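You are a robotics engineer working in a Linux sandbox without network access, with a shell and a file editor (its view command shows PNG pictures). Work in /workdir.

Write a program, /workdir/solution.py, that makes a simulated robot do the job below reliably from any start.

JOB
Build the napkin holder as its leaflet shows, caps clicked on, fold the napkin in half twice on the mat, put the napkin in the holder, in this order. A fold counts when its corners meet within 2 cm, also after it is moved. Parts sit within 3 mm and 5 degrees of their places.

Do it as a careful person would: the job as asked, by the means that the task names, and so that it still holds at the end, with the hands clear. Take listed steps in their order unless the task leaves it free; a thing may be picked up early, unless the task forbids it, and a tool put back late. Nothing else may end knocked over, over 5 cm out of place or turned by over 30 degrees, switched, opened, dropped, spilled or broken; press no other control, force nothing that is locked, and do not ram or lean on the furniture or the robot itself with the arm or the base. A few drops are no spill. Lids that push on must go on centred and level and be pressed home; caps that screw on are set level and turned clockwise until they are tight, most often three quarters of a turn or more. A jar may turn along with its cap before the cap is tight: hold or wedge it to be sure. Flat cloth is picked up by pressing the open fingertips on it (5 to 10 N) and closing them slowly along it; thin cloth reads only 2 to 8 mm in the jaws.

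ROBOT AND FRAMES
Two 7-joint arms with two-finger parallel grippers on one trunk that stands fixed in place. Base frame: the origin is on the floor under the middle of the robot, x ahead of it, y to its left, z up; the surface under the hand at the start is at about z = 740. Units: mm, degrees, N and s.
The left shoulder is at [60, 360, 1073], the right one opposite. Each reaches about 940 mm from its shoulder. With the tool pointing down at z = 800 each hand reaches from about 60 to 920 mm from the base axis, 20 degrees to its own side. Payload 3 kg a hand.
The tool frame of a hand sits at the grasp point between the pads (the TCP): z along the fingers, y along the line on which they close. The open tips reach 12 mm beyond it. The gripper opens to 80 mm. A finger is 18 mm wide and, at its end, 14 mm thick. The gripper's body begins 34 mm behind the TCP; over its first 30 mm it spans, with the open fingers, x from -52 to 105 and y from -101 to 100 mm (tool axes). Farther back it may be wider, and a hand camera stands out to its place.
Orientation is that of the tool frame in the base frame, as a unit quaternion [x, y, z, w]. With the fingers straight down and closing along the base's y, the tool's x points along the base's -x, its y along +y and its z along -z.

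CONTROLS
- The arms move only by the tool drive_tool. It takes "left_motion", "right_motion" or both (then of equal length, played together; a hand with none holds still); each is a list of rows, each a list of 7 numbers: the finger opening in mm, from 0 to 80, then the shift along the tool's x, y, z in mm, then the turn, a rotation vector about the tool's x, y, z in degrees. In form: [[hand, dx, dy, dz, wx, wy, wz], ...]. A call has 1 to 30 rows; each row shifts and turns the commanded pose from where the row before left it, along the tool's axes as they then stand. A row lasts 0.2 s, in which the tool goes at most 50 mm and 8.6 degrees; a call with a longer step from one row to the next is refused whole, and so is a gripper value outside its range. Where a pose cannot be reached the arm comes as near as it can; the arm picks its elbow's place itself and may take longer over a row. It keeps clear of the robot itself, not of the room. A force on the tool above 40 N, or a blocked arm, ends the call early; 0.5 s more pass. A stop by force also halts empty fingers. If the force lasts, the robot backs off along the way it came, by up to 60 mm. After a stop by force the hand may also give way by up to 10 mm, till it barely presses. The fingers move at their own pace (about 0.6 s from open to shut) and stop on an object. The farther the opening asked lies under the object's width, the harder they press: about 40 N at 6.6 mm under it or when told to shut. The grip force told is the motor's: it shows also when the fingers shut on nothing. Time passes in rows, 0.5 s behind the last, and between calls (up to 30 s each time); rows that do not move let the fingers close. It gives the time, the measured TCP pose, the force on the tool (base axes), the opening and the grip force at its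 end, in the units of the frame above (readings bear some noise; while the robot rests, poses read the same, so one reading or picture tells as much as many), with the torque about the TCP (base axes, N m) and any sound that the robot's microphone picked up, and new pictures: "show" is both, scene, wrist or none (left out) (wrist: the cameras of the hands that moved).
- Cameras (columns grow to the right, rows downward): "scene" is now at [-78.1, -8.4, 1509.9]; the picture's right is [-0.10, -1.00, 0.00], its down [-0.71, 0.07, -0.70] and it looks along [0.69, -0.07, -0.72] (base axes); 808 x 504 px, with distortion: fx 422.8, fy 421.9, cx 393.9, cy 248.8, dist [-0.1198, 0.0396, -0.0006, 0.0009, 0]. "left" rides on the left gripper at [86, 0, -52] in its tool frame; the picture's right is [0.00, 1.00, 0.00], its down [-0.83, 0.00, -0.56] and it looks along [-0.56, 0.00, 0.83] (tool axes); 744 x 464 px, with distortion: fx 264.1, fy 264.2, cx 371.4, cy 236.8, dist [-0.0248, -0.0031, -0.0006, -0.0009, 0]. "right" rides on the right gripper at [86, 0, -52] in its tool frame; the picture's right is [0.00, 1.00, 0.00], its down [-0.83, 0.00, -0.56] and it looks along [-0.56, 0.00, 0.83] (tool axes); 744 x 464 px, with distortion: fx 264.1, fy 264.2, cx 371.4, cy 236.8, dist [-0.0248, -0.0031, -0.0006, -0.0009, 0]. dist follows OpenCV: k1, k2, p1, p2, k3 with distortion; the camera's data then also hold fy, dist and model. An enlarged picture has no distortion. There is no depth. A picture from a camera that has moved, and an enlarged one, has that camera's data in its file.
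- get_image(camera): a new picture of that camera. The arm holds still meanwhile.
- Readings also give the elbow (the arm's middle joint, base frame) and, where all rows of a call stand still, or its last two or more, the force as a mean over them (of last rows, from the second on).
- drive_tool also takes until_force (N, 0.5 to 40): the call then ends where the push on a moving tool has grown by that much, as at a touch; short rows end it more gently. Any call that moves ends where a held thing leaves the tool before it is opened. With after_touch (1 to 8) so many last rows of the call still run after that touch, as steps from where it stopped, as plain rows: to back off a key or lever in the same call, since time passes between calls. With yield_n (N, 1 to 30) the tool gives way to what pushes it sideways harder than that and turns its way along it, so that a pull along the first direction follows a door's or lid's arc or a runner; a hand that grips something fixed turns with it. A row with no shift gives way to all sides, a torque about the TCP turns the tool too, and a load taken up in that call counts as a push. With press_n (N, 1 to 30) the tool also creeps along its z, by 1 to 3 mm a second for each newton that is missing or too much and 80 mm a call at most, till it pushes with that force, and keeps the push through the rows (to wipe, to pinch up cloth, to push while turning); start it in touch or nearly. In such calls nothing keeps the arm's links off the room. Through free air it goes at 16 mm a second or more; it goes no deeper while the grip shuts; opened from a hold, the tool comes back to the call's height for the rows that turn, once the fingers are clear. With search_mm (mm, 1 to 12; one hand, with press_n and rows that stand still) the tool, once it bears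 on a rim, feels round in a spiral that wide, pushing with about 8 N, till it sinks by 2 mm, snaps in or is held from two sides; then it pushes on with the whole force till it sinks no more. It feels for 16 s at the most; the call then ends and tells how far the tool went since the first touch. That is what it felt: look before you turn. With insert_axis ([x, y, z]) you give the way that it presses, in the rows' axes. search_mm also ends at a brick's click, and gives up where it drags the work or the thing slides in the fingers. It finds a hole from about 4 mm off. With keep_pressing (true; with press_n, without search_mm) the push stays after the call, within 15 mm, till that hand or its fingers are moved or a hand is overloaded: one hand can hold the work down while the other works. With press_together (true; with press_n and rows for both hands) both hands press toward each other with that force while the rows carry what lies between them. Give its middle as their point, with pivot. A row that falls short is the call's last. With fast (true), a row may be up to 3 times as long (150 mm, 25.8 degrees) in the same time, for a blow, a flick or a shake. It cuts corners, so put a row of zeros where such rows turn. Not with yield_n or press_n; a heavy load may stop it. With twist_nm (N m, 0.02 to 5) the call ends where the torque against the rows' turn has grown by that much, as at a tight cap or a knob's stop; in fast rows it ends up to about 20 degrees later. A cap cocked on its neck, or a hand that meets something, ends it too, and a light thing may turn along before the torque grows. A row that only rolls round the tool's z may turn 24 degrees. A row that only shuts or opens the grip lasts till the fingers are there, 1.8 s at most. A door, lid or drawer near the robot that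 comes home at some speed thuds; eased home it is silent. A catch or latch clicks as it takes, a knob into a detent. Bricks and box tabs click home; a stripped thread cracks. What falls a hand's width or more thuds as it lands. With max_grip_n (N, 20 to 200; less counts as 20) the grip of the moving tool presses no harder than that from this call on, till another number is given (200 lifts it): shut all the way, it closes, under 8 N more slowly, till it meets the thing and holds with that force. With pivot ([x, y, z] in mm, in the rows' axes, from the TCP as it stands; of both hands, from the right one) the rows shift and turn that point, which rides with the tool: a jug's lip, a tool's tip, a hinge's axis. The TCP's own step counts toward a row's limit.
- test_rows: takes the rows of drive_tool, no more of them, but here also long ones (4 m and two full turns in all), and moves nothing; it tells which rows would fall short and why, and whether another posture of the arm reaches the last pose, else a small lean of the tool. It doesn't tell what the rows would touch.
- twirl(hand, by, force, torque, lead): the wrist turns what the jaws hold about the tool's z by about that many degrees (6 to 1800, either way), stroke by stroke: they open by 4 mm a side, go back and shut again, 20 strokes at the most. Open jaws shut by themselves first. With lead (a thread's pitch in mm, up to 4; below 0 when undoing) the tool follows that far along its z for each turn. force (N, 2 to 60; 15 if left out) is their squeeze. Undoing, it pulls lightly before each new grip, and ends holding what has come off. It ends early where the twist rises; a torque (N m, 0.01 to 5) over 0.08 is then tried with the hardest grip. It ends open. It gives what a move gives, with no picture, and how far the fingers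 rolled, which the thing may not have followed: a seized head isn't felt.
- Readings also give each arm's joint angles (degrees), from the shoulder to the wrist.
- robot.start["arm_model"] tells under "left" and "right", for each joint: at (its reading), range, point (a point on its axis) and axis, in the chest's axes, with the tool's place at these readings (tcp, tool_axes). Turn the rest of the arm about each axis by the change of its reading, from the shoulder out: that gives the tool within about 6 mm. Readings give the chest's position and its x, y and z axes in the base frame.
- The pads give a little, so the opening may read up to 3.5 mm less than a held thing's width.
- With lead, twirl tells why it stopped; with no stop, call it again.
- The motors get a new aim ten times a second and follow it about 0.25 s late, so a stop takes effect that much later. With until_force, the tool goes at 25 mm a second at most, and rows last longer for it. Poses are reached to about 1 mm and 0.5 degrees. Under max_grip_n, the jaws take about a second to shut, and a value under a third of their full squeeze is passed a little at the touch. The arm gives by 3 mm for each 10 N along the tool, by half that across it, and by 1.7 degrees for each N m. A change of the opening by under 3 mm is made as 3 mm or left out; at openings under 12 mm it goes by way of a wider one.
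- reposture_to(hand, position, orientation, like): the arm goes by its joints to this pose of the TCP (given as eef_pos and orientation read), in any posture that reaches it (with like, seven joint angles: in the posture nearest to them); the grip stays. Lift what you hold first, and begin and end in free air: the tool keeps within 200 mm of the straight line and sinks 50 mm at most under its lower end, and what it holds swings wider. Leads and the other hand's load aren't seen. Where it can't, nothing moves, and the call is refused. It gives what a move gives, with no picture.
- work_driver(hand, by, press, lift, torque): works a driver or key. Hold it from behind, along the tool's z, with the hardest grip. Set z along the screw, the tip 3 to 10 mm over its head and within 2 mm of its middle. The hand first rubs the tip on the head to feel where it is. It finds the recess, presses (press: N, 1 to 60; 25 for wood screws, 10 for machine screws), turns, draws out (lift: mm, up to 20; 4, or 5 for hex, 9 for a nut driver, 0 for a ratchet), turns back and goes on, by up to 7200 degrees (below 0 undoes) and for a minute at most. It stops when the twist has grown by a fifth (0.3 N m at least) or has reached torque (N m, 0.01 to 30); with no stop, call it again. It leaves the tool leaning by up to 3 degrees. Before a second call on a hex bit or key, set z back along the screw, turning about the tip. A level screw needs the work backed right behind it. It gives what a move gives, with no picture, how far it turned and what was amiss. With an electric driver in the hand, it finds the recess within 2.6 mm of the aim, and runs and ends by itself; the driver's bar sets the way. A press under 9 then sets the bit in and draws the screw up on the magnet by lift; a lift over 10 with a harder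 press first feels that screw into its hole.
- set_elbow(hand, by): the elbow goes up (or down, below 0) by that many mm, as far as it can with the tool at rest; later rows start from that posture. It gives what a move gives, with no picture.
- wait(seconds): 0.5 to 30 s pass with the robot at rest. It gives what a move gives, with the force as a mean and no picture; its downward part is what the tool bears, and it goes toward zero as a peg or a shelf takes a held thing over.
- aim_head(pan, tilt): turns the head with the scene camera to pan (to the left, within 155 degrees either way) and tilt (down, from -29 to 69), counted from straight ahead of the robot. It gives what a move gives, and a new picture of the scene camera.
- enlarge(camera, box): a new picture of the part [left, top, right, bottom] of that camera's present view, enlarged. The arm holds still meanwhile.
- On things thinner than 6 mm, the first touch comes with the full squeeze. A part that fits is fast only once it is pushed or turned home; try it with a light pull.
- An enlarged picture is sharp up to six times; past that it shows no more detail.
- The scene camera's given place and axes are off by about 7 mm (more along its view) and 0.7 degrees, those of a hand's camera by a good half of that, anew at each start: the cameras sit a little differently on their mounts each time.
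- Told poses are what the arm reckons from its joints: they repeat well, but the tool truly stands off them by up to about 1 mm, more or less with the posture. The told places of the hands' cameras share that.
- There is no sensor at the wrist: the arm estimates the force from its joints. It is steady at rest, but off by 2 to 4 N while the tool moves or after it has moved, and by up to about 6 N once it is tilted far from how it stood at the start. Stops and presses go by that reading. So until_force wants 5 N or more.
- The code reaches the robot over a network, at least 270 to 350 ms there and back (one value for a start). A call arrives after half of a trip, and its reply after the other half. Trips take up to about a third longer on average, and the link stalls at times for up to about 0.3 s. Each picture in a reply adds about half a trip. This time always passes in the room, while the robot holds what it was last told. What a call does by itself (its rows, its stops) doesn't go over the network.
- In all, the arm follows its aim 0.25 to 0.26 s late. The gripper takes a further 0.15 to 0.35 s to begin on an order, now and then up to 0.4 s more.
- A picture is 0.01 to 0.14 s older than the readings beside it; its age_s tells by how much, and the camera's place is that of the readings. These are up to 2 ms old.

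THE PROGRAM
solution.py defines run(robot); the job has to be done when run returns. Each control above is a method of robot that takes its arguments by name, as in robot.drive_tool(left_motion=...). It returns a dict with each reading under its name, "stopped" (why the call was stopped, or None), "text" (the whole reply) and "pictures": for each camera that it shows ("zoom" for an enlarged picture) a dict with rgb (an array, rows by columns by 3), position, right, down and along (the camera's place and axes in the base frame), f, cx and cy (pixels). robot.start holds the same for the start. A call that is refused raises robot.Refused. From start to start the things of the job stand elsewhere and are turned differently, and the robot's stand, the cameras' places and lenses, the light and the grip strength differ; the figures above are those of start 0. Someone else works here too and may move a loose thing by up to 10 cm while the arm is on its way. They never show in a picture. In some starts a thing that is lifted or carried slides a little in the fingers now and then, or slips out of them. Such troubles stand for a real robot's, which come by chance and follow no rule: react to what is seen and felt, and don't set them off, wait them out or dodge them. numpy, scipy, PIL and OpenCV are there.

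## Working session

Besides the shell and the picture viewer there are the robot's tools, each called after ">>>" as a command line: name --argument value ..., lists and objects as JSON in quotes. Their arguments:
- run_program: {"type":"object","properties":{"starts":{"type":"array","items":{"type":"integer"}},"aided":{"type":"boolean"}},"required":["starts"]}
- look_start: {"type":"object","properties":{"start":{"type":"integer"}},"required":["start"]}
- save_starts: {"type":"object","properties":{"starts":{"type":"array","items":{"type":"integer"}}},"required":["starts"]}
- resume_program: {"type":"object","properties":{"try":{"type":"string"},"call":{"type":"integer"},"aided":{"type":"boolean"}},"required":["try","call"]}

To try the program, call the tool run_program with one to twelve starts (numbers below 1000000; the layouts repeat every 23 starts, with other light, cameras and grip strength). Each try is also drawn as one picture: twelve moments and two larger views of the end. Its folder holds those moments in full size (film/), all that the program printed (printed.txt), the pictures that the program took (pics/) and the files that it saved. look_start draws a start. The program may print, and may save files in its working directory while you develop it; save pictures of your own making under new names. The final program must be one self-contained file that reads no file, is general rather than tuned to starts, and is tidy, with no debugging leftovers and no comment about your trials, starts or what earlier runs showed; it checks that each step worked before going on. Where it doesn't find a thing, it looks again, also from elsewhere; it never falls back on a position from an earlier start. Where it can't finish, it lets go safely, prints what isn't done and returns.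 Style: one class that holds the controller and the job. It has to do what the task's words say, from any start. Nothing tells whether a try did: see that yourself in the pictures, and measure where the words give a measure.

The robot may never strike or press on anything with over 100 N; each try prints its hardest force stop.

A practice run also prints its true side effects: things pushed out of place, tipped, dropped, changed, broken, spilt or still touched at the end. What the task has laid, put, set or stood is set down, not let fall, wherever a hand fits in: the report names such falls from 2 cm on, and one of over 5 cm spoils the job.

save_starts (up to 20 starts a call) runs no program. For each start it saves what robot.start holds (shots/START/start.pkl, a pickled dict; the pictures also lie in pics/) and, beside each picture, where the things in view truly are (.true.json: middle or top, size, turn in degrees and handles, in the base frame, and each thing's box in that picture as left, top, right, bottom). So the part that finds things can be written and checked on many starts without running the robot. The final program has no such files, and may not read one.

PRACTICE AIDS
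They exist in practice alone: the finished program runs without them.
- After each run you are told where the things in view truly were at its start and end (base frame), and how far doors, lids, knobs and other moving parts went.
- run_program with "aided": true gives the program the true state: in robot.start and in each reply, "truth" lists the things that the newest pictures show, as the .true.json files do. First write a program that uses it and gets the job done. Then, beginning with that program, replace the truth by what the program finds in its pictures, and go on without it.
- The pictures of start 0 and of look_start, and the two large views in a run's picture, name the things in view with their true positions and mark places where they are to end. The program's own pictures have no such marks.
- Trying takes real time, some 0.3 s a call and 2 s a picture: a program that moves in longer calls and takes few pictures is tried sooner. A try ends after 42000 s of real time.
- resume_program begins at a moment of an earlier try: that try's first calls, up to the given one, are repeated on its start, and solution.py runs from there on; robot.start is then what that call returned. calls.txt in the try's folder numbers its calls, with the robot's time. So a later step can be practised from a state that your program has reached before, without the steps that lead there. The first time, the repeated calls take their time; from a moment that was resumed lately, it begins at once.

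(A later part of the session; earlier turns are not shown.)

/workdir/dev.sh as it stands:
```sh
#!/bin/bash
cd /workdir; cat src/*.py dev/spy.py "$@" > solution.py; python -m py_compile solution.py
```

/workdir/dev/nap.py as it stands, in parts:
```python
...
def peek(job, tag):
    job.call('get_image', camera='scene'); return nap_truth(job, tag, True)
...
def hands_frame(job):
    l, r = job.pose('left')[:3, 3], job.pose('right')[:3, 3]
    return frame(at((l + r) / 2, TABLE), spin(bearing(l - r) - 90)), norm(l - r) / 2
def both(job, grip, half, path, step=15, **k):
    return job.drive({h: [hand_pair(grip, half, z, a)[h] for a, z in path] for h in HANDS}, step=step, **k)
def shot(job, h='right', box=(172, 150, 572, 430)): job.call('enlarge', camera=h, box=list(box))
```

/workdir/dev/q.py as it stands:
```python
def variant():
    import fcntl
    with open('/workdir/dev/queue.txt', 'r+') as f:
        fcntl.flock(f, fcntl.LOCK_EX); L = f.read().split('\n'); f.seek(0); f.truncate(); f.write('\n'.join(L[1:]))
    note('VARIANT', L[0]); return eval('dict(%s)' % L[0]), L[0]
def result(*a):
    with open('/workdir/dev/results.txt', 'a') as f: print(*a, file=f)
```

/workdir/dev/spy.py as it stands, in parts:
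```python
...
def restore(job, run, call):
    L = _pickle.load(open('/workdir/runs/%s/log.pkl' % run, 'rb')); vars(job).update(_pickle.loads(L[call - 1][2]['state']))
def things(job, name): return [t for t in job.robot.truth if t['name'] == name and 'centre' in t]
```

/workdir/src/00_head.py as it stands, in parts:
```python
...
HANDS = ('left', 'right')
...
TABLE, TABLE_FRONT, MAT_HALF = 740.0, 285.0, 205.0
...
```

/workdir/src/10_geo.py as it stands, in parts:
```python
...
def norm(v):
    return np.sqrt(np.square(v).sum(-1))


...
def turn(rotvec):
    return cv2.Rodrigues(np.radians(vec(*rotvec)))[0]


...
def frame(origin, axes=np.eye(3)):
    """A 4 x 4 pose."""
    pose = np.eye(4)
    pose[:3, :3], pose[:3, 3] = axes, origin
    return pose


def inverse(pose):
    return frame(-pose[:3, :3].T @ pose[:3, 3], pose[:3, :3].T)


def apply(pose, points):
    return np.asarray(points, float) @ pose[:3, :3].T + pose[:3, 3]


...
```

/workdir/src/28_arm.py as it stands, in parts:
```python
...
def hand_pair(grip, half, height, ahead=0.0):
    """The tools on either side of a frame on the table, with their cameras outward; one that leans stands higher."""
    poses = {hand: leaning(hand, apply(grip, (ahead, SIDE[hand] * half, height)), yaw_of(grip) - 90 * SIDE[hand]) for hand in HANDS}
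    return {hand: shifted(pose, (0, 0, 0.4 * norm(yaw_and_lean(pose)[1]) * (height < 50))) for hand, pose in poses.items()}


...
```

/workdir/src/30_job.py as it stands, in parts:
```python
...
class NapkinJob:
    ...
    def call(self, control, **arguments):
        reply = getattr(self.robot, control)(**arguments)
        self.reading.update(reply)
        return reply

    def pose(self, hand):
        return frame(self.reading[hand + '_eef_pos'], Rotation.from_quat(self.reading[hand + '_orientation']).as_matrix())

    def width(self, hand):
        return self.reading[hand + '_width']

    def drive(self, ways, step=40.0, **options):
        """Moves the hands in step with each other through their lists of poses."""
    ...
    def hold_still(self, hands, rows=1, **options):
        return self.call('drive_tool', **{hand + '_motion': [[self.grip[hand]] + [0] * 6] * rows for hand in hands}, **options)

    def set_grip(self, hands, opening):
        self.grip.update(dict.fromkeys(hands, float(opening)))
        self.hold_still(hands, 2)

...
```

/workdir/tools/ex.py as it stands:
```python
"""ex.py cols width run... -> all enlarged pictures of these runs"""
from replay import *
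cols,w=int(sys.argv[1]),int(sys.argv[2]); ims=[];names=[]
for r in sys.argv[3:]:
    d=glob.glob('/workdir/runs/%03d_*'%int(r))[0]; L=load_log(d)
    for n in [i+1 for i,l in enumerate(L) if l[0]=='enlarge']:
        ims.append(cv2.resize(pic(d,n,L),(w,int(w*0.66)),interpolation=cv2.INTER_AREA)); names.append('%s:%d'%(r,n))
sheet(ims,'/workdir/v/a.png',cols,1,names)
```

>>> resume_program --try "031_start69" --call 63 --aided true

```text
start 69: the program ran to its end; ended at 195 s after 22 calls; force stops 0; side effects: plaid napkin is still touched; picture: runs/052_start69/film.png
truly, at the start (base frame, mm): holder middle [559.0, -224.0, 768.0], turned -90.0 degrees; snowflake panel middle [542.0, -397.0, 764.0], turned -5.0 degrees; lettered panel middle [539.0, -433.0, 764.0], turned -5.0 degrees; snowflake panel middle [536.0, -469.0, 764.0], turned -5.0 degrees; lettered panel middle [533.0, -505.0, 764.0], turned -5.0 degrees; snow cap middle [799.0, -343.0, 750.0], turned -120.0 degrees; snow cap middle [808.0, -161.0, 750.0], turned -72.0 degrees; snow cap middle [744.0, -294.0, 750.0], turned -70.0 degrees; snow cap middle [723.0, -126.0, 750.0], turned 54.0 degrees; napkin middle [725.0, 180.0, 741.0], its own corners [[540.0, 328.0, 741.0], [576.0, -4.0, 741.0], [910.0, 40.0, 741.0], [874.0, 356.0, 741.0]], 98% lying open; mat top [710.0, 110.0, 740.0], turned 90.0 degrees; holder top [559.0, -224.0, 748.0], turned 90.0 degrees; panel rest middle [537.0, -451.0, 748.0], turned -95.0 degrees; long snowflake arm middle [585.0, -622.0, 746.0], turned -3.0 degrees
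truly, at the end (base frame, mm): holder middle [559.0, -224.0, 768.0], turned -90.0 degrees; snowflake panel middle [542.0, -397.0, 764.0], turned -5.0 degrees; lettered panel middle [539.0, -433.0, 764.0], turned -5.0 degrees; snowflake panel middle [536.0, -469.0, 764.0], turned -5.0 degrees; lettered panel middle [533.0, -505.0, 764.0], turned -5.0 degrees; snow cap middle [799.0, -343.0, 750.0], turned -120.0 degrees; snow cap middle [808.0, -161.0, 750.0], turned -72.0 degrees; snow cap middle [744.0, -294.0, 750.0], turned -70.0 degrees; snow cap middle [723.0, -126.0, 750.0], turned 54.0 degrees; napkin middle [646.0, 113.0, 743.0], its own corners [[754.0, 72.0, 742.0], [751.0, 70.0, 741.0], [741.0, 60.0, 741.0], [744.0, 65.0, 744.0]], 26% lying open; mat top [710.0, 110.0, 740.0], turned 90.0 degrees; holder top [559.0, -224.0, 748.0], turned 90.0 degrees
lution.py", line 1538, in run
    (main if 'main' in globals() else NapkinJob.run)(job)
    ~~~~~~~~~~~~~~~~~~~~~~~~~~~~~~~~~~~~~~~~~~~~~~~~^^^^^
  File "solution.py", line 1606, in main
    sweep(ch); job.grip[ch] = 0.0
    ~~~~~^^^^
  File "solution.py", line 1605, in sweep
    job.set_grip([h], 26); job.drive({h: [hand_pair(grip, half, z, -way * a)[h] for a, z in ((22, 24), (45, 45))]}, step=8); job.rise([h], 830)
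                                                                                                                             ~~~~~~~~^^^^^^^^^^
  File "solution.py", line 847, in rise
    self.move({hand: [raised(self.pose(hand), z)] for hand in low}, step=15)
    ~~~~~~~~~^^^^^^^^^^^^^^^^^^^^^^^^^^^^^^^^^^^^^^^^^^^^^^^^^^^^^^^^^^^^^^^
  File "solution.py", line 825, in move
    raise Trouble('a hand fell short of its goal')
<run_path>.Trouble: a hand fell short of its goal

calls 22 time 195
```

```bash
cd /workdir && cut -c10- dev/results.txt; sed -n '/^#2[0-9]/p' runs/051*/spy.txt | cut -c1-200; cd tools; python ex.py 5 320 51 52
```

```text
start83',call=62 | P [152 148 145 145] H [165 165 154 149] w3.2/3.5 laid [142 149 145 115] e34 t28 stroked [142 151 148 116] e35 t31 done [141 150 144 115] e35 t24
#20 _run_code>main  l [525.8, 285.2, 829.7] w0.0 F[0, 0, -1]
#21 _run_code>main press_n=3 l [525.5, 285.7, 822.9] w0.0 F[0, 0, 0]
#22 _run_code>main press_n=3 l [525.2, 285.1, 822.6] w0.0 F[0, 1, 0]
#23 _run_code>main  l [525.5, 284.1, 821.9] w0.0 F[0, 1, 0]
#24 _run_code>main camera=right box=[122, 80, 622, 420]
#25 _run_code>main camera=scene
#26 sweep>set_grip  r [634.5, 176.6, 760.8] w25.9 F[2, 0, -1]
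#27 main>sweep  r [679.5, 184.6, 791.1] w26.2 F[2, -1, 1]
#28 sweep>rise  r [680.1, 184.3, 829.4] w26.2 F[2, 0, 0]
#29 _run_code>main camera=right box=[122, 80, 622, 420]
```

View /workdir/v/a.png

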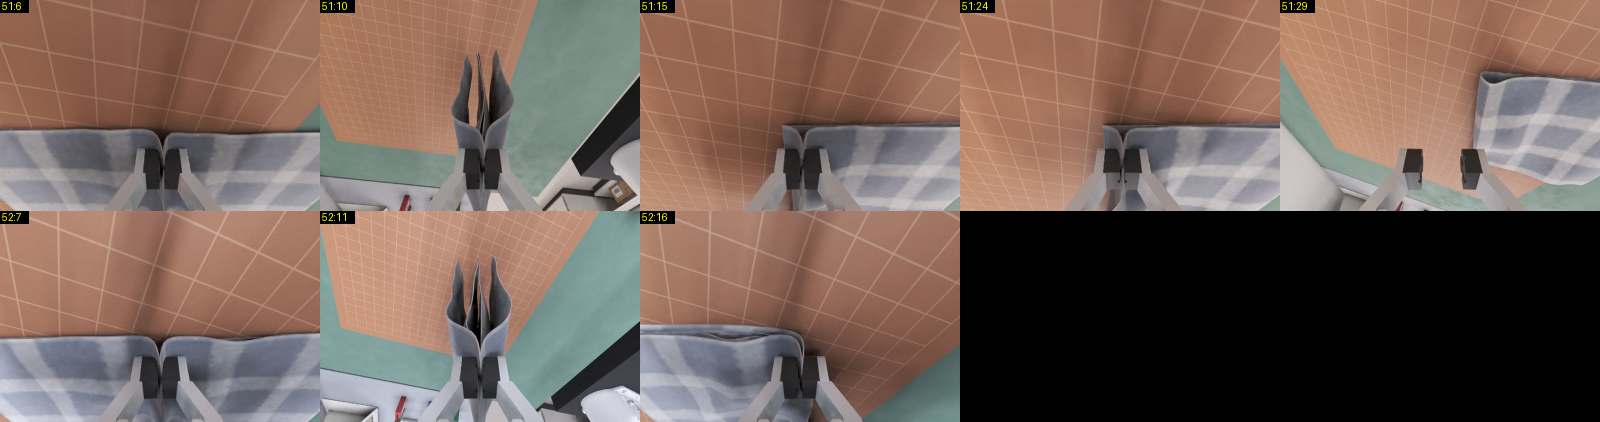

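```bash
cd /workdir && cat > dev/x7.py <<'E'
def main(job):
    v, name = variant(); restore(job, v['run'], v['call']); op = v.get('op', 42); job.grip = dict.fromkeys(HANDS, float(op))
    grip, half = hands_frame(job); C = peek(job, 'before'); free = np.sign(C[0, 1])
    both(job, grip, half, [(0, 35)])
    i1, i2 = v.get('ins', (19, 19)); half = (166 - i1 - i2) / 2
    grip = grip @ frame((C[:, 0].mean() + v.get('dx', 0), C[:, 1].mean() - free * (i1 + half), 0))
    both(job, grip, half, [(0, 35), (0, 16)]); both(job, grip, half, [(0, 16)])
    F = v.get('F', 8); n = round(op / 4.2); gs = [op] * 6 + list(np.linspace(op, 0, n + 1)[1:]) + [0, 0]
    job.call('drive_tool', **{h + '_motion': [[float(g)] + [0] * 6 for g in gs] for h in HANDS}, press_n=F)
    job.grip = dict.fromkeys(HANDS, 0.0)
    if any(job.width(h) > 4 for h in HANDS): job.hold_still(HANDS, 3)
    I = lambda a: np.round(a).astype(int)
    def look(tag):
        job.call('get_image', camera='scene'); t = things(job, 'napkin')[0]; g, _ = hands_frame(job)
        C = apply(inverse(g), np.array(t['own_corners'], float)); h = job.pose('left')[2, 3] - TABLE
        return 'H%s x%s' % (I(h - C[:, 2]), I(C[:, 0])) if tag == 'H' else '%s e%d' % (I(np.abs(C[:, 0])), max(norm(a - b) for a in C for b in C))
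    def go(g, path, way, step=12, **k):
        def P(h, a, z, p=0):
            q = hand_pair(g, half, z, way * a)[h]; return frame(q[:3, 3], turn(-way * p * g[:3, 1]) @ q[:3, :3])
        return job.drive({h: [P(h, *s) for s in path] for h in HANDS}, step=step, **k)
    both(job, grip, half, [(0, 110), (0, 230)]); job.hold_still(HANDS, 4); result(name, look('H'), 'w', job.width('left'), job.width('right'))
    H = 148 + (80 - op) / 2; tail = [(90, 85), (30, 32), (0, 20)]
    P = {'base': [(H + 45, H + 10), (H - 12, H - 18)] + tail,
         'long': [(290, H + 2), (220, H - 20), (150, H - 38)] + tail,
         'back': [(H + 5, H + 5), (H + 65, H - 22), (H + 25, H - 24), (H - 25, H - 30)] + tail,
         'pitch25': [(H + 45, H + 10, 25), (H - 12, H - 18, 25), (90, 85, 20), (30, 32), (0, 20)],
         'pitch45': [(H + 45, H + 10, 45), (H - 12, H - 22, 45), (90, 85, 25), (30, 32), (0, 20)],
         'steep': [(H - 10, H + 10), (H - 35, H - 35)] + tail}
    for key, way in v['tests']:
        g = frame((450 if way > 0 else 670, 235, TABLE))
        if key in P:
            path = P[key]; go(g, [(path[0][0], 210), path[0]], way, 20); job.hold_still(HANDS, 4); h = look('H')
            go(g, path[1:], way); result('  ', key, way, h, '->', look('laid')); go(g, [(60, 110), (110, 210)], way, 20)
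        else:
            d = {'bounce': (0, 0, way), 'flap': (0, way, 0)}[key]
            rows = [[0] + [s * x for x in d] + [0, 0, 0] for s in (-1, 1, -1, 1, -1, 1, 0, 0)]
            job.call('drive_tool', left_motion=rows, right_motion=[[r[0], r[1], -r[2]] + r[3:] for r in rows], fast=True); job.hold_still(HANDS, 8); result('  ', key, way, look('H'))
E
./dev.sh dev/nap.py dev/q.py dev/x7.py; : > dev/results.txt
cat > dev/queue.txt <<'E'
run='031_start83',call=62,tests=[('base',-1),('base',1),('long',-1),('long',1),('back',-1),('back',1),('pitch25',-1),('pitch25',1),('pitch45',-1),('pitch45',1),('steep',-1),('steep',1),('bounce',100),('base',-1),('flap',60),('base',-1),('base',1)]
E
```

```text
(no output)
```

>>> resume_program --try "031_start83" --call 62 --aided true

```text
start 83: the program ran to its end; ended at 421 s after 108 calls; force stops 0; side effects: plaid napkin is still touched; picture: runs/053_start83/film.png
truly, at the start (base frame, mm): holder middle [559.0, -82.0, 768.0], turned -89.0 degrees; snowflake panel middle [642.0, -272.0, 764.0], turned -12.0 degrees; lettered panel middle [635.0, -307.0, 764.0], turned -12.0 degrees; snowflake panel middle [627.0, -343.0, 764.0], turned -12.0 degrees; lettered panel middle [620.0, -378.0, 764.0], turned -12.0 degrees; snow cap middle [728.0, -23.0, 750.0], turned -96.0 degrees; snow cap middle [792.0, -44.0, 750.0], turned 73.0 degrees; snow cap middle [817.0, -157.0, 750.0], turned -86.0 degrees; snow cap middle [785.0, -285.0, 750.0], turned -114.0 degrees; napkin middle [763.0, 321.0, 741.0], its own corners [[564.0, 449.0, 741.0], [633.0, 123.0, 741.0], [961.0, 199.0, 741.0], [894.0, 511.0, 741.0]], 98% lying open; mat top [710.0, 260.0, 740.0], turned 90.0 degrees; holder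 top [559.0, -82.0, 748.0], turned 91.0 degrees; panel rest middle [631.0, -325.0, 748.0], turned -102.0 degrees; long snowflake arm middle [585.0, -472.0, 746.0], turned -3.0 degrees; long snowflake arm middle [585.0, -538.0, 746.0], turned 1.0 degrees; long snowflake arm middle [735.0, -472.0, 746.0], turned 3.0 degrees
truly, at the end (base frame, mm): holder middle [559.0, -82.0, 768.0], turned -89.0 degrees; snow cap middle [728.0, -23.0, 750.0], turned -96.0 degrees; snow cap middle [792.0, -44.0, 750.0], turned 73.0 degrees; snow cap middle [817.0, -157.0, 750.0], turned -86.0 degrees; napkin middle [559.0, 256.0, 850.0], its own corners [[530.0, 284.0, 745.0], [537.0, 290.0, 741.0], [542.0, 150.0, 788.0], [546.0, 158.0, 793.0]], 8% lying open; mat top [710.0, 260.0, 740.0], turned 90.0 degrees; holder top [559.0, -82.0, 748.0], turned 91.0 degrees
calls 108 time 421
```

```bash
cd /workdir && sed 's/.*tests=.*)\] //' dev/results.txt; grep STOP runs/053*/spy.txt | cut -c1-200
```

```text
H[165 166 152 148] x[  7   0 -26  18] w 3.5 3.2
   base -1 H[165 165 151 149] x[  6   0 -24  13] -> [142 149 143 116] e33
   base 1 H[166 166 156 150] x[ -1  -4 -18  15] -> [147 145 121 141] e26
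   long -1 H[165 166 155 152] x[  5   3 -21  14] -> [141 142 142 117] e25
   long 1 H[167 165 155 146] x[14  9 -9 19] -> [152 151 137 140] e16
   back -1 H[165 171 164 162] x[ -4 -13 -18   8] -> [147 160 148 138] e78
   back 1 H[171 172 165 161] x[-11 -18  -5   4] -> [125  88  85 147] e93
   pitch25 -1 H[176 175 162 162] x[ -9 -37 -21  -3] -> [172 173 149 137] e116
   pitch25 1 H[176 176 164 158] x[-15 -21   9  14] -> [183 177 148 149] e147
   pitch45 -1 H[176 177 153 160] x[-13 -20 -27 -14] -> [75 85 44 30] e124
   pitch45 1 H[177 177 162 151] x[-13 -21   8  19] -> [180 184 147 148] e148
   steep -1 H[176 176 165 162] x[-15 -20  -6  -1] -> [156 169 149 134] e135
   steep 1 H[176 176 164 162] x[-24 -31 -10  -5] -> [114 106  84 108] e119
   bounce 100 H[207 204 162 158] x[-16 -19 -14  -7]
   base -1 H[177 177 164 161] x[-29 -38 -15  -6] -> [182 187 146 124] e152
   flap 60 H[208 208 163 160] x[-30 -27 -12  -7]
   base -1 H[177 177 165 162] x[-29 -40 -15  -9] -> [185 184 148 125] e159
   base 1 H[176 176 163 161] x[-46 -38 -12  -6] -> [149 154 149 147] e132
```

```bash
cd /workdir && sed -i "s|job.hold_still(HANDS, 4); result(name, look('H')|job.hold_still(HANDS, 4); [job.call('enlarge', camera=h, box=[222, 150, 522, 400]) for h in HANDS]; result(name, look('H')|; s|    both(job, grip, half, \[(0, 35), (0, 16)\]); both(job, grip, half, \[(0, 16)\])|&; job.call('enlarge', camera='left', box=[222, 200, 522, 440])|; s|^    I = lambda a: np.round(a).astype(int)|&; job.call('enlarge', camera='left', box=[222, 200, 522, 440])|; s|v\['tests'\]|v.get('tests', [('base', 1), ('long', 1), ('long', -1)])|" dev/x7.py && ./dev.sh dev/nap.py dev/q.py dev/x7.py; : > dev/results.txt
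cat > dev/queue.txt <<'E'
run='031_start83',call=62,ins=(19,1)
run='031_start83',call=62,ins=(19,8)
run='031_start83',call=62,ins=(14,26)
E
```

```text
(no output)
```

>>> resume_program --try "031_start83" --call 62 --aided true

```text
start 83: the program ran to its end; ended at 239 s after 32 calls; force stops 0; side effects: plaid napkin is still touched; picture: runs/054_start83/film.png
truly, at the start (base frame, mm): holder middle [559.0, -82.0, 768.0], turned -89.0 degrees; snowflake panel middle [642.0, -272.0, 764.0], turned -12.0 degrees; lettered panel middle [635.0, -307.0, 764.0], turned -12.0 degrees; snowflake panel middle [627.0, -343.0, 764.0], turned -12.0 degrees; lettered panel middle [620.0, -378.0, 764.0], turned -12.0 degrees; snow cap middle [728.0, -23.0, 750.0], turned -96.0 degrees; snow cap middle [792.0, -44.0, 750.0], turned 73.0 degrees; snow cap middle [817.0, -157.0, 750.0], turned -86.0 degrees; snow cap middle [785.0, -285.0, 750.0], turned -114.0 degrees; napkin middle [763.0, 321.0, 741.0], its own corners [[564.0, 449.0, 741.0], [633.0, 123.0, 741.0], [961.0, 199.0, 741.0], [894.0, 511.0, 741.0]], 98% lying open; mat top [710.0, 260.0, 740.0], turned 90.0 degrees; holder top [559.0, -82.0, 748.0], turned 91.0 degrees; panel rest middle [631.0, -325.0, 748.0], turned -102.0 degrees; long snowflake arm middle [585.0, -472.0, 746.0], turned -3.0 degrees; long snowflake arm middle [585.0, -538.0, 746.0], turned 1.0 degrees; long snowflake arm middle [735.0, -472.0, 746.0], turned 3.0 degrees
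truly, at the end (base frame, mm): holder middle [559.0, -82.0, 768.0], turned -89.0 degrees; snow cap middle [728.0, -23.0, 750.0], turned -96.0 degrees; snow cap middle [792.0, -44.0, 750.0], turned 73.0 degrees; snow cap middle [817.0, -157.0, 750.0], turned -86.0 degrees; napkin middle [565.0, 220.0, 866.0], its own corners [[576.0, 141.0, 783.0], [573.0, 141.0, 783.0], [569.0, 141.0, 788.0], [576.0, 139.0, 800.0]], 7% lying open; mat top [710.0, 260.0, 740.0], turned 90.0 degrees; holder top [559.0, -82.0, 748.0], turned 91.0 degrees
calls 32 time 239
```

>>> resume_program --try "031_start83" --call 62 --aided true

```text
start 83: the program ran to its end; ended at 238 s after 32 calls; force stops 0; side effects: plaid napkin is still touched; picture: runs/055_start83/film.png
truly, at the start (base frame, mm): holder middle [559.0, -82.0, 768.0], turned -89.0 degrees; snowflake panel middle [642.0, -272.0, 764.0], turned -12.0 degrees; lettered panel middle [635.0, -307.0, 764.0], turned -12.0 degrees; snowflake panel middle [627.0, -343.0, 764.0], turned -12.0 degrees; lettered panel middle [620.0, -378.0, 764.0], turned -12.0 degrees; snow cap middle [728.0, -23.0, 750.0], turned -96.0 degrees; snow cap middle [792.0, -44.0, 750.0], turned 73.0 degrees; snow cap middle [817.0, -157.0, 750.0], turned -86.0 degrees; snow cap middle [785.0, -285.0, 750.0], turned -114.0 degrees; napkin middle [763.0, 321.0, 741.0], its own corners [[564.0, 449.0, 741.0], [633.0, 123.0, 741.0], [961.0, 199.0, 741.0], [894.0, 511.0, 741.0]], 98% lying open; mat top [710.0, 260.0, 740.0], turned 90.0 degrees; holder top [559.0, -82.0, 748.0], turned 91.0 degrees; panel rest middle [631.0, -325.0, 748.0], turned -102.0 degrees; long snowflake arm middle [585.0, -472.0, 746.0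], turned -3.0 degrees; long snowflake arm middle [585.0, -538.0, 746.0], turned 1.0 degrees; long snowflake arm middle [735.0, -472.0, 746.0], turned 3.0 degrees
truly, at the end (base frame, mm): holder middle [559.0, -82.0, 768.0], turned -89.0 degrees; snow cap middle [728.0, -23.0, 750.0], turned -96.0 degrees; snow cap middle [792.0, -44.0, 750.0], turned 73.0 degrees; snow cap middle [817.0, -157.0, 750.0], turned -86.0 degrees; napkin middle [559.0, 252.0, 850.0], its own corners [[517.0, 280.0, 741.0], [512.0, 273.0, 741.0], [548.0, 148.0, 785.0], [570.0, 149.0, 788.0]], 11% lying open; mat top [710.0, 260.0, 740.0], turned 90.0 degrees; holder top [559.0, -82.0, 748.0], turned 91.0 degrees
calls 32 time 238
```

>>> resume_program --try "031_start83" --call 62 --aided true

```text
start 83: the program ran to its end; ended at 239 s after 33 calls; force stops 0; side effects: plaid napkin is still touched; picture: runs/056_start83/film.png
truly, at the start (base frame, mm): holder middle [559.0, -82.0, 768.0], turned -89.0 degrees; snowflake panel middle [642.0, -272.0, 764.0], turned -12.0 degrees; lettered panel middle [635.0, -307.0, 764.0], turned -12.0 degrees; snowflake panel middle [627.0, -343.0, 764.0], turned -12.0 degrees; lettered panel middle [620.0, -378.0, 764.0], turned -12.0 degrees; snow cap middle [728.0, -23.0, 750.0], turned -96.0 degrees; snow cap middle [792.0, -44.0, 750.0], turned 73.0 degrees; snow cap middle [817.0, -157.0, 750.0], turned -86.0 degrees; snow cap middle [785.0, -285.0, 750.0], turned -114.0 degrees; napkin middle [763.0, 321.0, 741.0], its own corners [[564.0, 449.0, 741.0], [633.0, 123.0, 741.0], [961.0, 199.0, 741.0], [894.0, 511.0, 741.0]], 98% lying open; mat top [710.0, 260.0, 740.0], turned 90.0 degrees; holder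 top [559.0, -82.0, 748.0], turned 91.0 degrees; panel rest middle [631.0, -325.0, 748.0], turned -102.0 degrees; long snowflake arm middle [585.0, -472.0, 746.0], turned -3.0 degrees; long snowflake arm middle [585.0, -538.0, 746.0], turned 1.0 degrees; long snowflake arm middle [735.0, -472.0, 746.0], turned 3.0 degrees
truly, at the end (base frame, mm): holder middle [559.0, -82.0, 768.0], turned -89.0 degrees; snow cap middle [728.0, -23.0, 750.0], turned -96.0 degrees; snow cap middle [792.0, -44.0, 750.0], turned 73.0 degrees; snow cap middle [817.0, -157.0, 750.0], turned -86.0 degrees; napkin middle [566.0, 238.0, 863.0], its own corners [[571.0, 159.0, 780.0], [567.0, 161.0, 779.0], [563.0, 161.0, 786.0], [579.0, 159.0, 791.0]], 7% lying open; mat top [710.0, 260.0, 740.0], turned 90.0 degrees; holder top [559.0, -82.0, 748.0], turned 91.0 degrees
calls 33 time 239
```

```bash
cd /workdir && sed 's/.*call=62,//' dev/results.txt; cd tools; python ex.py 4 380 54 55 56
```

```text
ins=(19,1) H[161 167 152 149] x[  1   0 -24  29] w 3.5 3.2
   base 1 H[166 166 159 153] x[ 6  4 -8 13] -> [146 151 135 143] e16
   long 1 H[167 166 157 143] x[ 3 -1 -5 25] -> [148 150 138 139] e12
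   long -1 H[165 165 159 148] x[  8   3 -15  12] -> [144 147 147 116] e32
ins=(19,8) H[166 166 156 151] x[  8   5 -20  17] w 3.5 3.2
   base 1 H[167 166 157 150] x[ 14  10 -17  22] -> [145 143 121 140] e24
   long 1 H[168 165 155 144] x[ -2  -6 -10  22] -> [157 156 142 144] e15
   long -1 H[168 169 164 161] x[ 22  17 -11  10] -> [205 208 148 116] e180
ins=(14,26) H[167 167 157 153] x[  9 -13 -24  21] w 1.9 3.2
   base 1 H[166 164 156 148] x[ 13 -15 -21  19] -> [147 140 121 141] e26
   long 1 H[165 167 156 146] x[-2 -5 -7 28] -> [150 148 134 145] e16
   long -1 H[169 169 165 159] x[12 11  0 13] -> [140 147 145 122] e25
```

View /workdir/v/a.png

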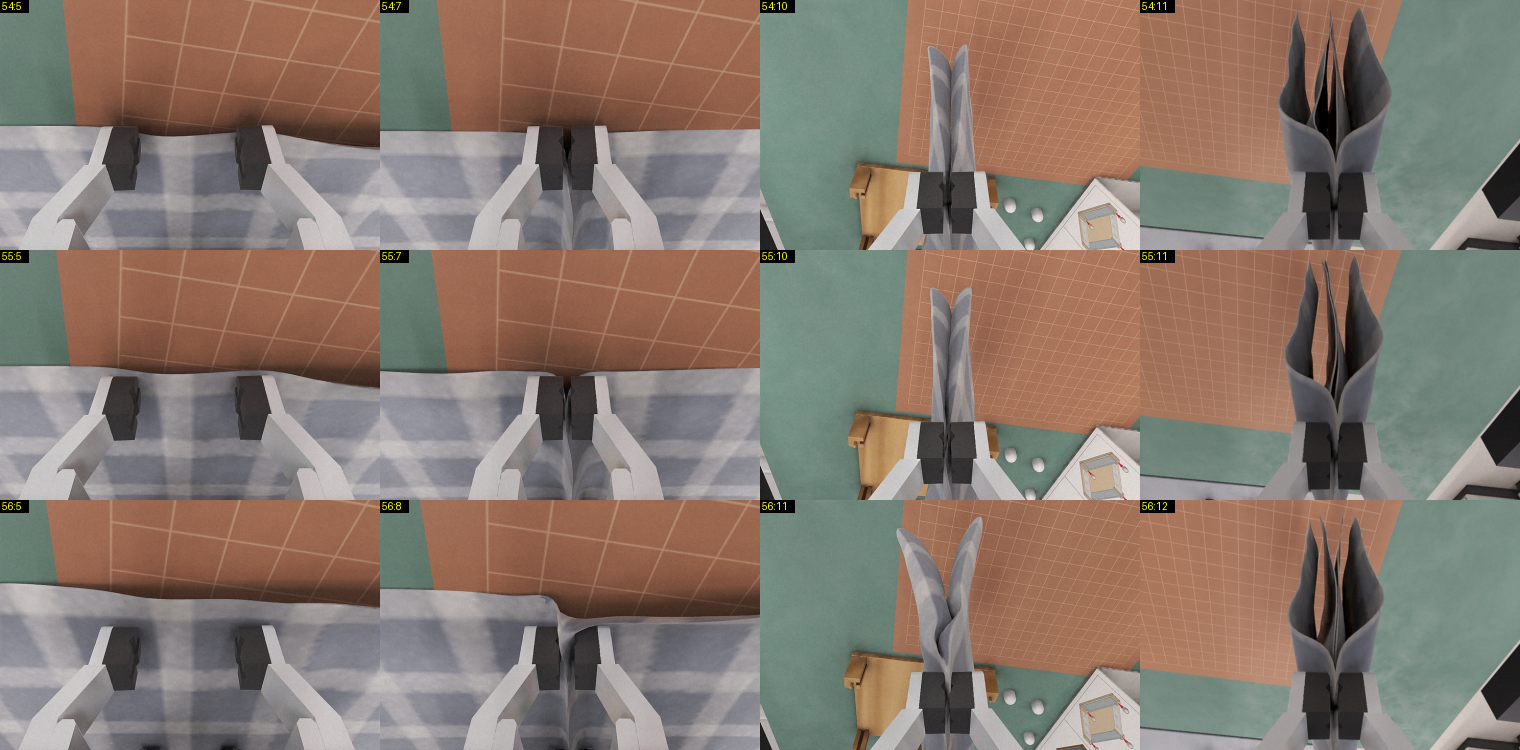

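```bash
cd /workdir && cat > dev/x7.py <<'E'
STATES = {83: 62, 69: 63, 70: 65, 68: 65, 89: 72, 71: 52, 81: 61, 74: 51}
def main(job):
    v, name = variant(); restore(job, '031_start%d' % v['s'], STATES[v['s']]); stages = v['st']; job.grip = dict.fromkeys(HANDS, float(stages[0][0]))
    grip, half = hands_frame(job); C = peek(job, 'before'); free = np.sign(C[0, 1]); fh = 'left' if free > 0 else 'right'
    both(job, grip, half, [(0, 35)])
    i1, i2 = v.get('ins', (19, 15)); half = (166 - i1 - i2) / 2
    grip = grip @ frame((C[:, 0].mean() + v.get('dx', 0), C[[0, 2, 3], 1].mean() - free * (i1 + half), 0))
    both(job, grip, half, [(0, 35), (0, 16)]); both(job, grip, half, [(0, 16)])
    I = lambda a: np.round(a).astype(int); shot = lambda: job.call('enlarge', camera=fh, box=[222, 170, 522, 420])
    for op, gap, lift in stages:
        if job.grip['left'] != op: job.set_grip(HANDS, op); both(job, grip, half, [(0, 16)], step=5)
        n = round((op - gap) / 4.2); gs = [op] * 6 + list(np.linspace(op, gap, n + 1)[1:]) + [gap]
        job.call('drive_tool', **{h + '_motion': [[float(g)] + [0] * 6 for g in gs] for h in HANDS}, press_n=v.get('F', 8))
        job.grip = dict.fromkeys(HANDS, float(gap)); shot()
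        if lift: both(job, grip, half, [(0, 14 + lift)], step=3)
    job.grip = dict.fromkeys(HANDS, 0.0); job.hold_still(HANDS, 3)
    def look(tag):
        job.call('get_image', camera='scene'); t = things(job, 'napkin')[0]; g, _ = hands_frame(job)
        C = apply(inverse(g), np.array(t['own_corners'], float)); h = job.pose('left')[2, 3] - TABLE
        return 'H%s x%s' % (I(h - C[:, 2]), I(C[:, 0])) if tag == 'H' else '%s e%d' % (I(np.abs(C[:, 0])), max(norm(a - b) for a in C for b in C))
    def go(g, path, way, step=12, **k): return both(job, g, half, [(way * a, z) for a, z in path], step, **k)
    p = look('P'); top = things(job, 'napkin')[0]['top_z'] - TABLE
    both(job, grip, half, [(0, 110), (0, 230)]); job.hold_still(HANDS, 4); shot(); out = [name, '|', p[:-5], 't%d' % top, look('H'), 'w', job.width('left'), job.width('right')]
    H = 148 + (80 - op) / 2 + lift; tail = [(85, 78), (30, 32), (0, 20)]
    P = {'base': [(H + 42, H + 7), (H - 13, H - 20)] + tail, 'long': [(H + 123, H + 2), (H + 53, H - 20), (H - 17, H - 38)] + tail}
    for key, way in v.get('tests', [('long', 1), ('long', -1), ('base', 1), ('base', -1)]):
        g = frame((450 if way > 0 else 670, 235, TABLE)); path = P[key]; go(g, [(path[0][0], 210), path[0]], way, 20); job.hold_still(HANDS, 4)
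        go(g, path[1:], way); out += ['\n     ' * (key == 'long' and way > 0), key[0], way, look('laid')]; go(g, [(60, 110), (110, 210)], way, 20)
    result(*out)
E
./dev.sh dev/nap.py dev/q.py dev/x7.py; : > dev/results.txt
cat > dev/queue.txt <<'E'
s=83,st=[(42,16,6),(80,14,8)]
s=83,st=[(42,16,6),(66,14,8)]
s=70,st=[(42,16,6),(80,14,8)]
E
```

```text
(no output)
```

>>> resume_program --try "031_start83" --call 62 --aided true

```text
start 83: the program ran to its end; ended at 256 s after 38 calls; force stops 0; side effects: plaid napkin is still touched; picture: runs/057_start83/film.png
truly, at the start (base frame, mm): holder middle [559.0, -82.0, 768.0], turned -89.0 degrees; snowflake panel middle [642.0, -272.0, 764.0], turned -12.0 degrees; lettered panel middle [635.0, -307.0, 764.0], turned -12.0 degrees; snowflake panel middle [627.0, -343.0, 764.0], turned -12.0 degrees; lettered panel middle [620.0, -378.0, 764.0], turned -12.0 degrees; snow cap middle [728.0, -23.0, 750.0], turned -96.0 degrees; snow cap middle [792.0, -44.0, 750.0], turned 73.0 degrees; snow cap middle [817.0, -157.0, 750.0], turned -86.0 degrees; snow cap middle [785.0, -285.0, 750.0], turned -114.0 degrees; napkin middle [763.0, 321.0, 741.0], its own corners [[564.0, 449.0, 741.0], [633.0, 123.0, 741.0], [961.0, 199.0, 741.0], [894.0, 511.0, 741.0]], 98% lying open; mat top [710.0, 260.0, 740.0], turned 90.0 degrees; holder top [559.0, -82.0, 748.0], turned 91.0 degrees; panel rest middle [631.0, -325.0, 748.0], turned -102.0 degrees; long snowflake arm middle [585.0, -472.0, 746.0], turned -3.0 degrees; long snowflake arm middle [585.0, -538.0, 746.0], turned 1.0 degrees; long snowflake arm middle [735.0, -472.0, 746.0], turned 3.0 degrees
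truly, at the end (base frame, mm): holder middle [559.0, -82.0, 768.0], turned -89.0 degrees; snow cap middle [728.0, -23.0, 750.0], turned -96.0 degrees; snow cap middle [792.0, -44.0, 750.0], turned 73.0 degrees; snow cap middle [817.0, -157.0, 750.0], turned -86.0 degrees; napkin middle [559.0, 230.0, 888.0], its own corners [[555.0, 150.0, 801.0], [549.0, 153.0, 818.0], [549.0, 151.0, 820.0], [559.0, 152.0, 806.0]], 4% lying open; mat top [710.0, 260.0, 740.0], turned 90.0 degrees; holder top [559.0, -82.0, 748.0], turned 91.0 degrees
calls 38 time 255
```

>>> resume_program --try "031_start83" --call 62 --aided true

```text
start 83: the program ran to its end; ended at 256 s after 38 calls; force stops 0; side effects: plaid napkin is still touched; picture: runs/058_start83/film.png
truly, at the start (base frame, mm): holder middle [559.0, -82.0, 768.0], turned -89.0 degrees; snowflake panel middle [642.0, -272.0, 764.0], turned -12.0 degrees; lettered panel middle [635.0, -307.0, 764.0], turned -12.0 degrees; snowflake panel middle [627.0, -343.0, 764.0], turned -12.0 degrees; lettered panel middle [620.0, -378.0, 764.0], turned -12.0 degrees; snow cap middle [728.0, -23.0, 750.0], turned -96.0 degrees; snow cap middle [792.0, -44.0, 750.0], turned 73.0 degrees; snow cap middle [817.0, -157.0, 750.0], turned -86.0 degrees; snow cap middle [785.0, -285.0, 750.0], turned -114.0 degrees; napkin middle [763.0, 321.0, 741.0], its own corners [[564.0, 449.0, 741.0], [633.0, 123.0, 741.0], [961.0, 199.0, 741.0], [894.0, 511.0, 741.0]], 98% lying open; mat top [710.0, 260.0, 740.0], turned 90.0 degrees; holder top [559.0, -82.0, 748.0], turned 91.0 degrees; panel rest middle [631.0, -325.0, 748.0], turned -102.0 degrees; long snowflake arm middle [585.0, -472.0, 746.0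], turned -3.0 degrees; long snowflake arm middle [585.0, -538.0, 746.0], turned 1.0 degrees; long snowflake arm middle [735.0, -472.0, 746.0], turned 3.0 degrees
truly, at the end (base frame, mm): holder middle [559.0, -82.0, 768.0], turned -89.0 degrees; snow cap middle [728.0, -23.0, 750.0], turned -96.0 degrees; snow cap middle [792.0, -44.0, 750.0], turned 73.0 degrees; snow cap middle [817.0, -157.0, 750.0], turned -86.0 degrees; napkin middle [556.0, 223.0, 879.0], its own corners [[547.0, 139.0, 800.0], [546.0, 143.0, 803.0], [545.0, 143.0, 804.0], [566.0, 145.0, 808.0]], 5% lying open; mat top [710.0, 260.0, 740.0], turned 90.0 degrees; holder top [559.0, -82.0, 748.0], turned 91.0 degrees
calls 38 time 256
```

>>> resume_program --try "031_start70" --call 65 --aided true

```text
start 70: the program ran to its end; ended at 278 s after 38 calls; force stops 0; side effects: plaid napkin is still touched; picture: runs/059_start70/film.png
truly, at the start (base frame, mm): holder middle [623.0, 5.0, 768.0], turned -85.0 degrees; snowflake panel middle [591.0, -191.0, 764.0], turned -7.0 degrees; lettered panel middle [587.0, -227.0, 764.0], turned -7.0 degrees; snowflake panel middle [582.0, -263.0, 764.0], turned -7.0 degrees; lettered panel middle [578.0, -299.0, 764.0], turned -7.0 degrees; snow cap middle [791.0, -140.0, 750.0], turned -171.0 degrees; snow cap middle [801.0, 12.0, 750.0], turned -178.0 degrees; snow cap middle [788.0, -36.0, 750.0], turned -100.0 degrees; snow cap middle [792.0, -245.0, 750.0], turned 100.0 degrees; napkin middle [692.0, 365.0, 741.0], its own corners [[490.0, 489.0, 741.0], [567.0, 164.0, 741.0], [893.0, 248.0, 741.0], [818.0, 558.0, 741.0]], 98% lying open; mat top [710.0, 360.0, 740.0], turned 90.0 degrees; holder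 top [623.0, 5.0, 748.0], turned 95.0 degrees; panel rest middle [584.0, -245.0, 748.0], turned -97.0 degrees; long snowflake arm middle [585.0, -372.0, 746.0], turned -3.0 degrees; long snowflake arm middle [585.0, -438.0, 746.0], turned 1.0 degrees; long snowflake arm middle [735.0, -372.0, 746.0], turned 3.0 degrees
truly, at the end (base frame, mm): holder middle [623.0, 5.0, 768.0], turned -85.0 degrees; snowflake panel middle [591.0, -191.0, 764.0], turned -7.0 degrees; lettered panel middle [587.0, -227.0, 764.0], turned -7.0 degrees; snowflake panel middle [582.0, -263.0, 764.0], turned -7.0 degrees; snow cap middle [791.0, -140.0, 750.0], turned -171.0 degrees; snow cap middle [801.0, 12.0, 750.0], turned -178.0 degrees; snow cap middle [788.0, -36.0, 750.0], turned -100.0 degrees; snow cap middle [792.0, -245.0, 750.0], turned 100.0 degrees; napkin middle [558.0, 227.0, 877.0], its own corners [[555.0, 158.0, 783.0], [546.0, 149.0, 798.0], [544.0, 148.0, 800.0], [567.0, 151.0, 805.0]], 5% lying open; mat top [710.0, 360.0, 740.0], turned 90.0 degrees; holder top [623.0, 5.0, 748.0], turned 95.0 degrees
calls 38 time 278
```

```bash
cd /workdir && cat dev/results.txt; cd tools; python ex.py 3 400 57 58 59
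```

```text
s=83,st=[(42,16,6),(80,14,8)] | [132 118 118 125] t40 H[148 132 130 142] x[ 2 -8 -8 11] w 2.9 3.5 
      l 1 [134 117 108 130] e26  l -1 [119 107 108 110] e12  b 1 [135 118 110 132] e24  b -1 [120 105 106 111] e16
s=83,st=[(42,16,6),(66,14,8)] | [132 135 132 128] t36 H[150 147 146 140] x[-10 -12 -14  14] w 2.9 3.2 
      l 1 [126 116 113 121] e13  l -1 [127 128 129 109] e20  b 1 [113 100  96 124] e33  b -1 [121 122 123  98] e25
s=70,st=[(42,16,6),(80,14,8)] | [145 131 130 132] t38 H[167 148 146 143] x[ -1  -7 -11   8] w 2.5 3.6 
      l 1 [152 130 126 130] e29  l -1 [143 130 130 117] e27  b 1 [149 130 126 131] e25  b -1 [144 131 132 111] e34
```

View /workdir/v/a.png

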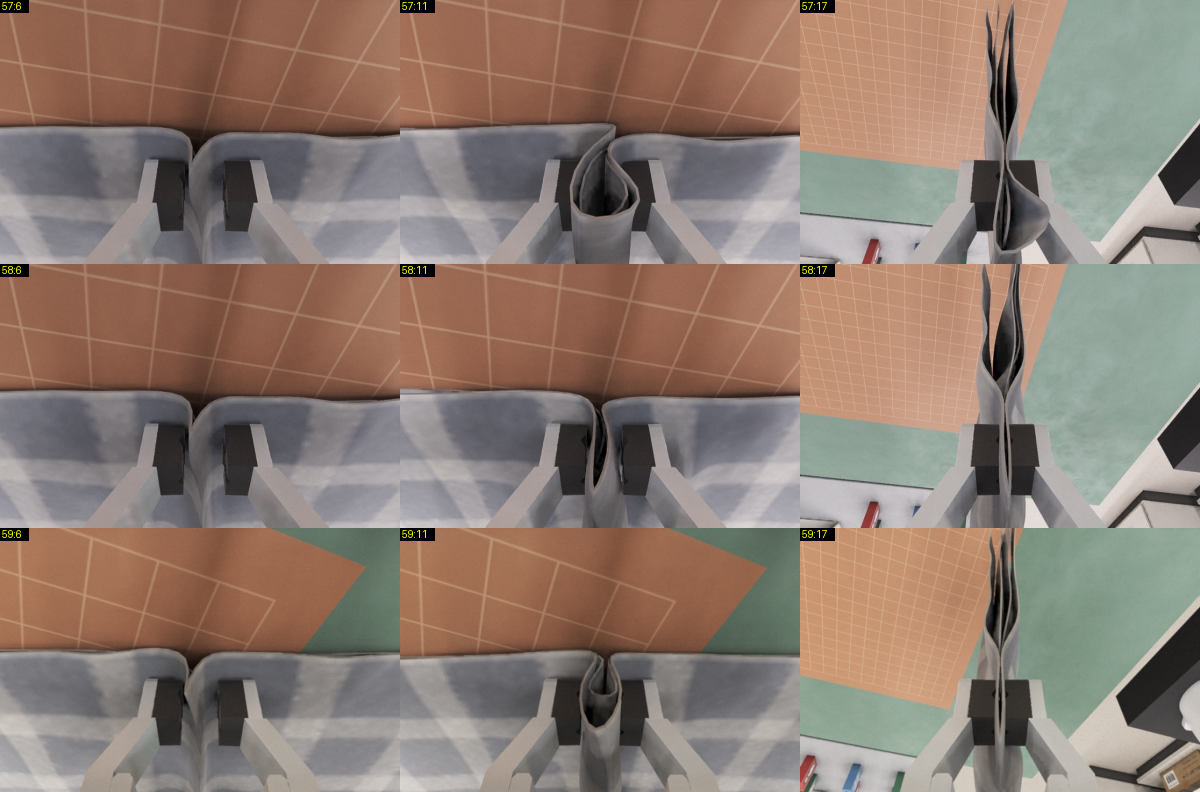

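```bash
cd /workdir && python - <<'E'
s=open('dev/x7.py').read()
s=s.replace("""    def look(tag):""","""    if 'rg' in v:
        h1, h2, gap = v['rg']; both(job, grip, half, [(0, h1)], step=6); shot()
        for h in (fh, 'left' if fh == 'right' else 'right'):
            job.set_grip([h], gap); job.drive({h: [hand_pair(grip, half, h2)[h]]}, step=5)
            if h == fh: shot()
            job.set_grip([h], 0)
    def look(tag):""")
s=s.replace("H = 148 + (80 - op) / 2 + lift;","H = float(np.median(job.pose('left')[2, 3] - np.array(things(job, 'napkin')[0]['own_corners'])[:, 2]));")
open('dev/x7.py','w').write(s)
E
./dev.sh dev/nap.py dev/q.py dev/x7.py; : > dev/results.txt
cat > dev/queue.txt <<'E'
s=83,st=[(42,0,0)],rg=(38,26,14)
s=83,st=[(42,0,0)],rg=(52,30,14)
s=70,st=[(42,0,0)],rg=(38,26,14)
E
```

```text
(no output)
```

>>> resume_program --try "031_start83" --call 62 --aided true

```text
start 83: the program ran to its end; ended at 259 s after 41 calls; force stops 0; side effects: plaid napkin is still touched; picture: runs/060_start83/film.png
truly, at the start (base frame, mm): holder middle [559.0, -82.0, 768.0], turned -89.0 degrees; snowflake panel middle [642.0, -272.0, 764.0], turned -12.0 degrees; lettered panel middle [635.0, -307.0, 764.0], turned -12.0 degrees; snowflake panel middle [627.0, -343.0, 764.0], turned -12.0 degrees; lettered panel middle [620.0, -378.0, 764.0], turned -12.0 degrees; snow cap middle [728.0, -23.0, 750.0], turned -96.0 degrees; snow cap middle [792.0, -44.0, 750.0], turned 73.0 degrees; snow cap middle [817.0, -157.0, 750.0], turned -86.0 degrees; snow cap middle [785.0, -285.0, 750.0], turned -114.0 degrees; napkin middle [763.0, 321.0, 741.0], its own corners [[564.0, 449.0, 741.0], [633.0, 123.0, 741.0], [961.0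, 199.0, 741.0], [894.0, 511.0, 741.0]], 98% lying open; mat top [710.0, 260.0, 740.0], turned 90.0 degrees; holder top [559.0, -82.0, 748.0], turned 91.0 degrees; panel rest middle [631.0, -325.0, 748.0], turned -102.0 degrees; long snowflake arm middle [585.0, -472.0, 746.0], turned -3.0 degrees; long snowflake arm middle [585.0, -538.0, 746.0], turned 1.0 degrees; long snowflake arm middle [735.0, -472.0, 746.0], turned 3.0 degrees
truly, at the end (base frame, mm): holder middle [559.0, -82.0, 768.0], turned -89.0 degrees; snow cap middle [728.0, -23.0, 750.0], turned -96.0 degrees; snow cap middle [792.0, -44.0, 750.0], turned 73.0 degrees; snow cap middle [817.0, -157.0, 750.0], turned -86.0 degrees; napkin middle [562.0, 232.0, 867.0], its own corners [[567.0, 156.0, 779.0], [565.0, 159.0, 779.0], [562.0, 155.0, 786.0], [573.0, 155.0, 797.0]], 6% lying open; mat top [710.0, 260.0, 740.0], turned 90.0 degrees; holder top [559.0, -82.0, 748.0], turned 91.0 degrees
calls 41 time 259
```

>>> resume_program --try "031_start83" --call 62 --aided true

```text
start 83: the program ran to its end; ended at 260 s after 41 calls; force stops 0; side effects: plaid napkin is still touched; picture: runs/061_start83/film.png
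truly, at the start (base frame, mm): holder middle [559.0, -82.0, 768.0], turned -89.0 degrees; snowflake panel middle [642.0, -272.0, 764.0], turned -12.0 degrees; lettered panel middle [635.0, -307.0, 764.0], turned -12.0 degrees; snowflake panel middle [627.0, -343.0, 764.0], turned -12.0 degrees; lettered panel middle [620.0, -378.0, 764.0], turned -12.0 degrees; snow cap middle [728.0, -23.0, 750.0], turned -96.0 degrees; snow cap middle [792.0, -44.0, 750.0], turned 73.0 degrees; snow cap middle [817.0, -157.0, 750.0], turned -86.0 degrees; snow cap middle [785.0, -285.0, 750.0], turned -114.0 degrees; napkin middle [763.0, 321.0, 741.0], its own corners [[564.0, 449.0, 741.0], [633.0, 123.0, 741.0], [961.0, 199.0, 741.0], [894.0, 511.0, 741.0]], 98% lying open; mat top [710.0, 260.0, 740.0], turned 90.0 degrees; holder top [559.0, -82.0, 748.0], turned 91.0 degrees; panel rest middle [631.0, -325.0, 748.0], turned -102.0 degrees; long snowflake arm middle [585.0, -472.0, 746.0], turned -3.0 degrees; long snowflake arm middle [585.0, -538.0, 746.0], turned 1.0 degrees; long snowflake arm middle [735.0, -472.0, 746.0], turned 3.0 degrees
truly, at the end (base frame, mm): holder middle [559.0, -82.0, 768.0], turned -89.0 degrees; snow cap middle [728.0, -23.0, 750.0], turned -96.0 degrees; snow cap middle [792.0, -44.0, 750.0], turned 73.0 degrees; snow cap middle [817.0, -157.0, 750.0], turned -86.0 degrees; napkin middle [559.0, 231.0, 875.0], its own corners [[561.0, 155.0, 788.0], [559.0, 152.0, 791.0], [546.0, 155.0, 798.0], [573.0, 158.0, 804.0]], 6% lying open; mat top [710.0, 260.0, 740.0], turned 90.0 degrees; holder top [559.0, -82.0, 748.0], turned 91.0 degrees
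calls 41 time 260
```

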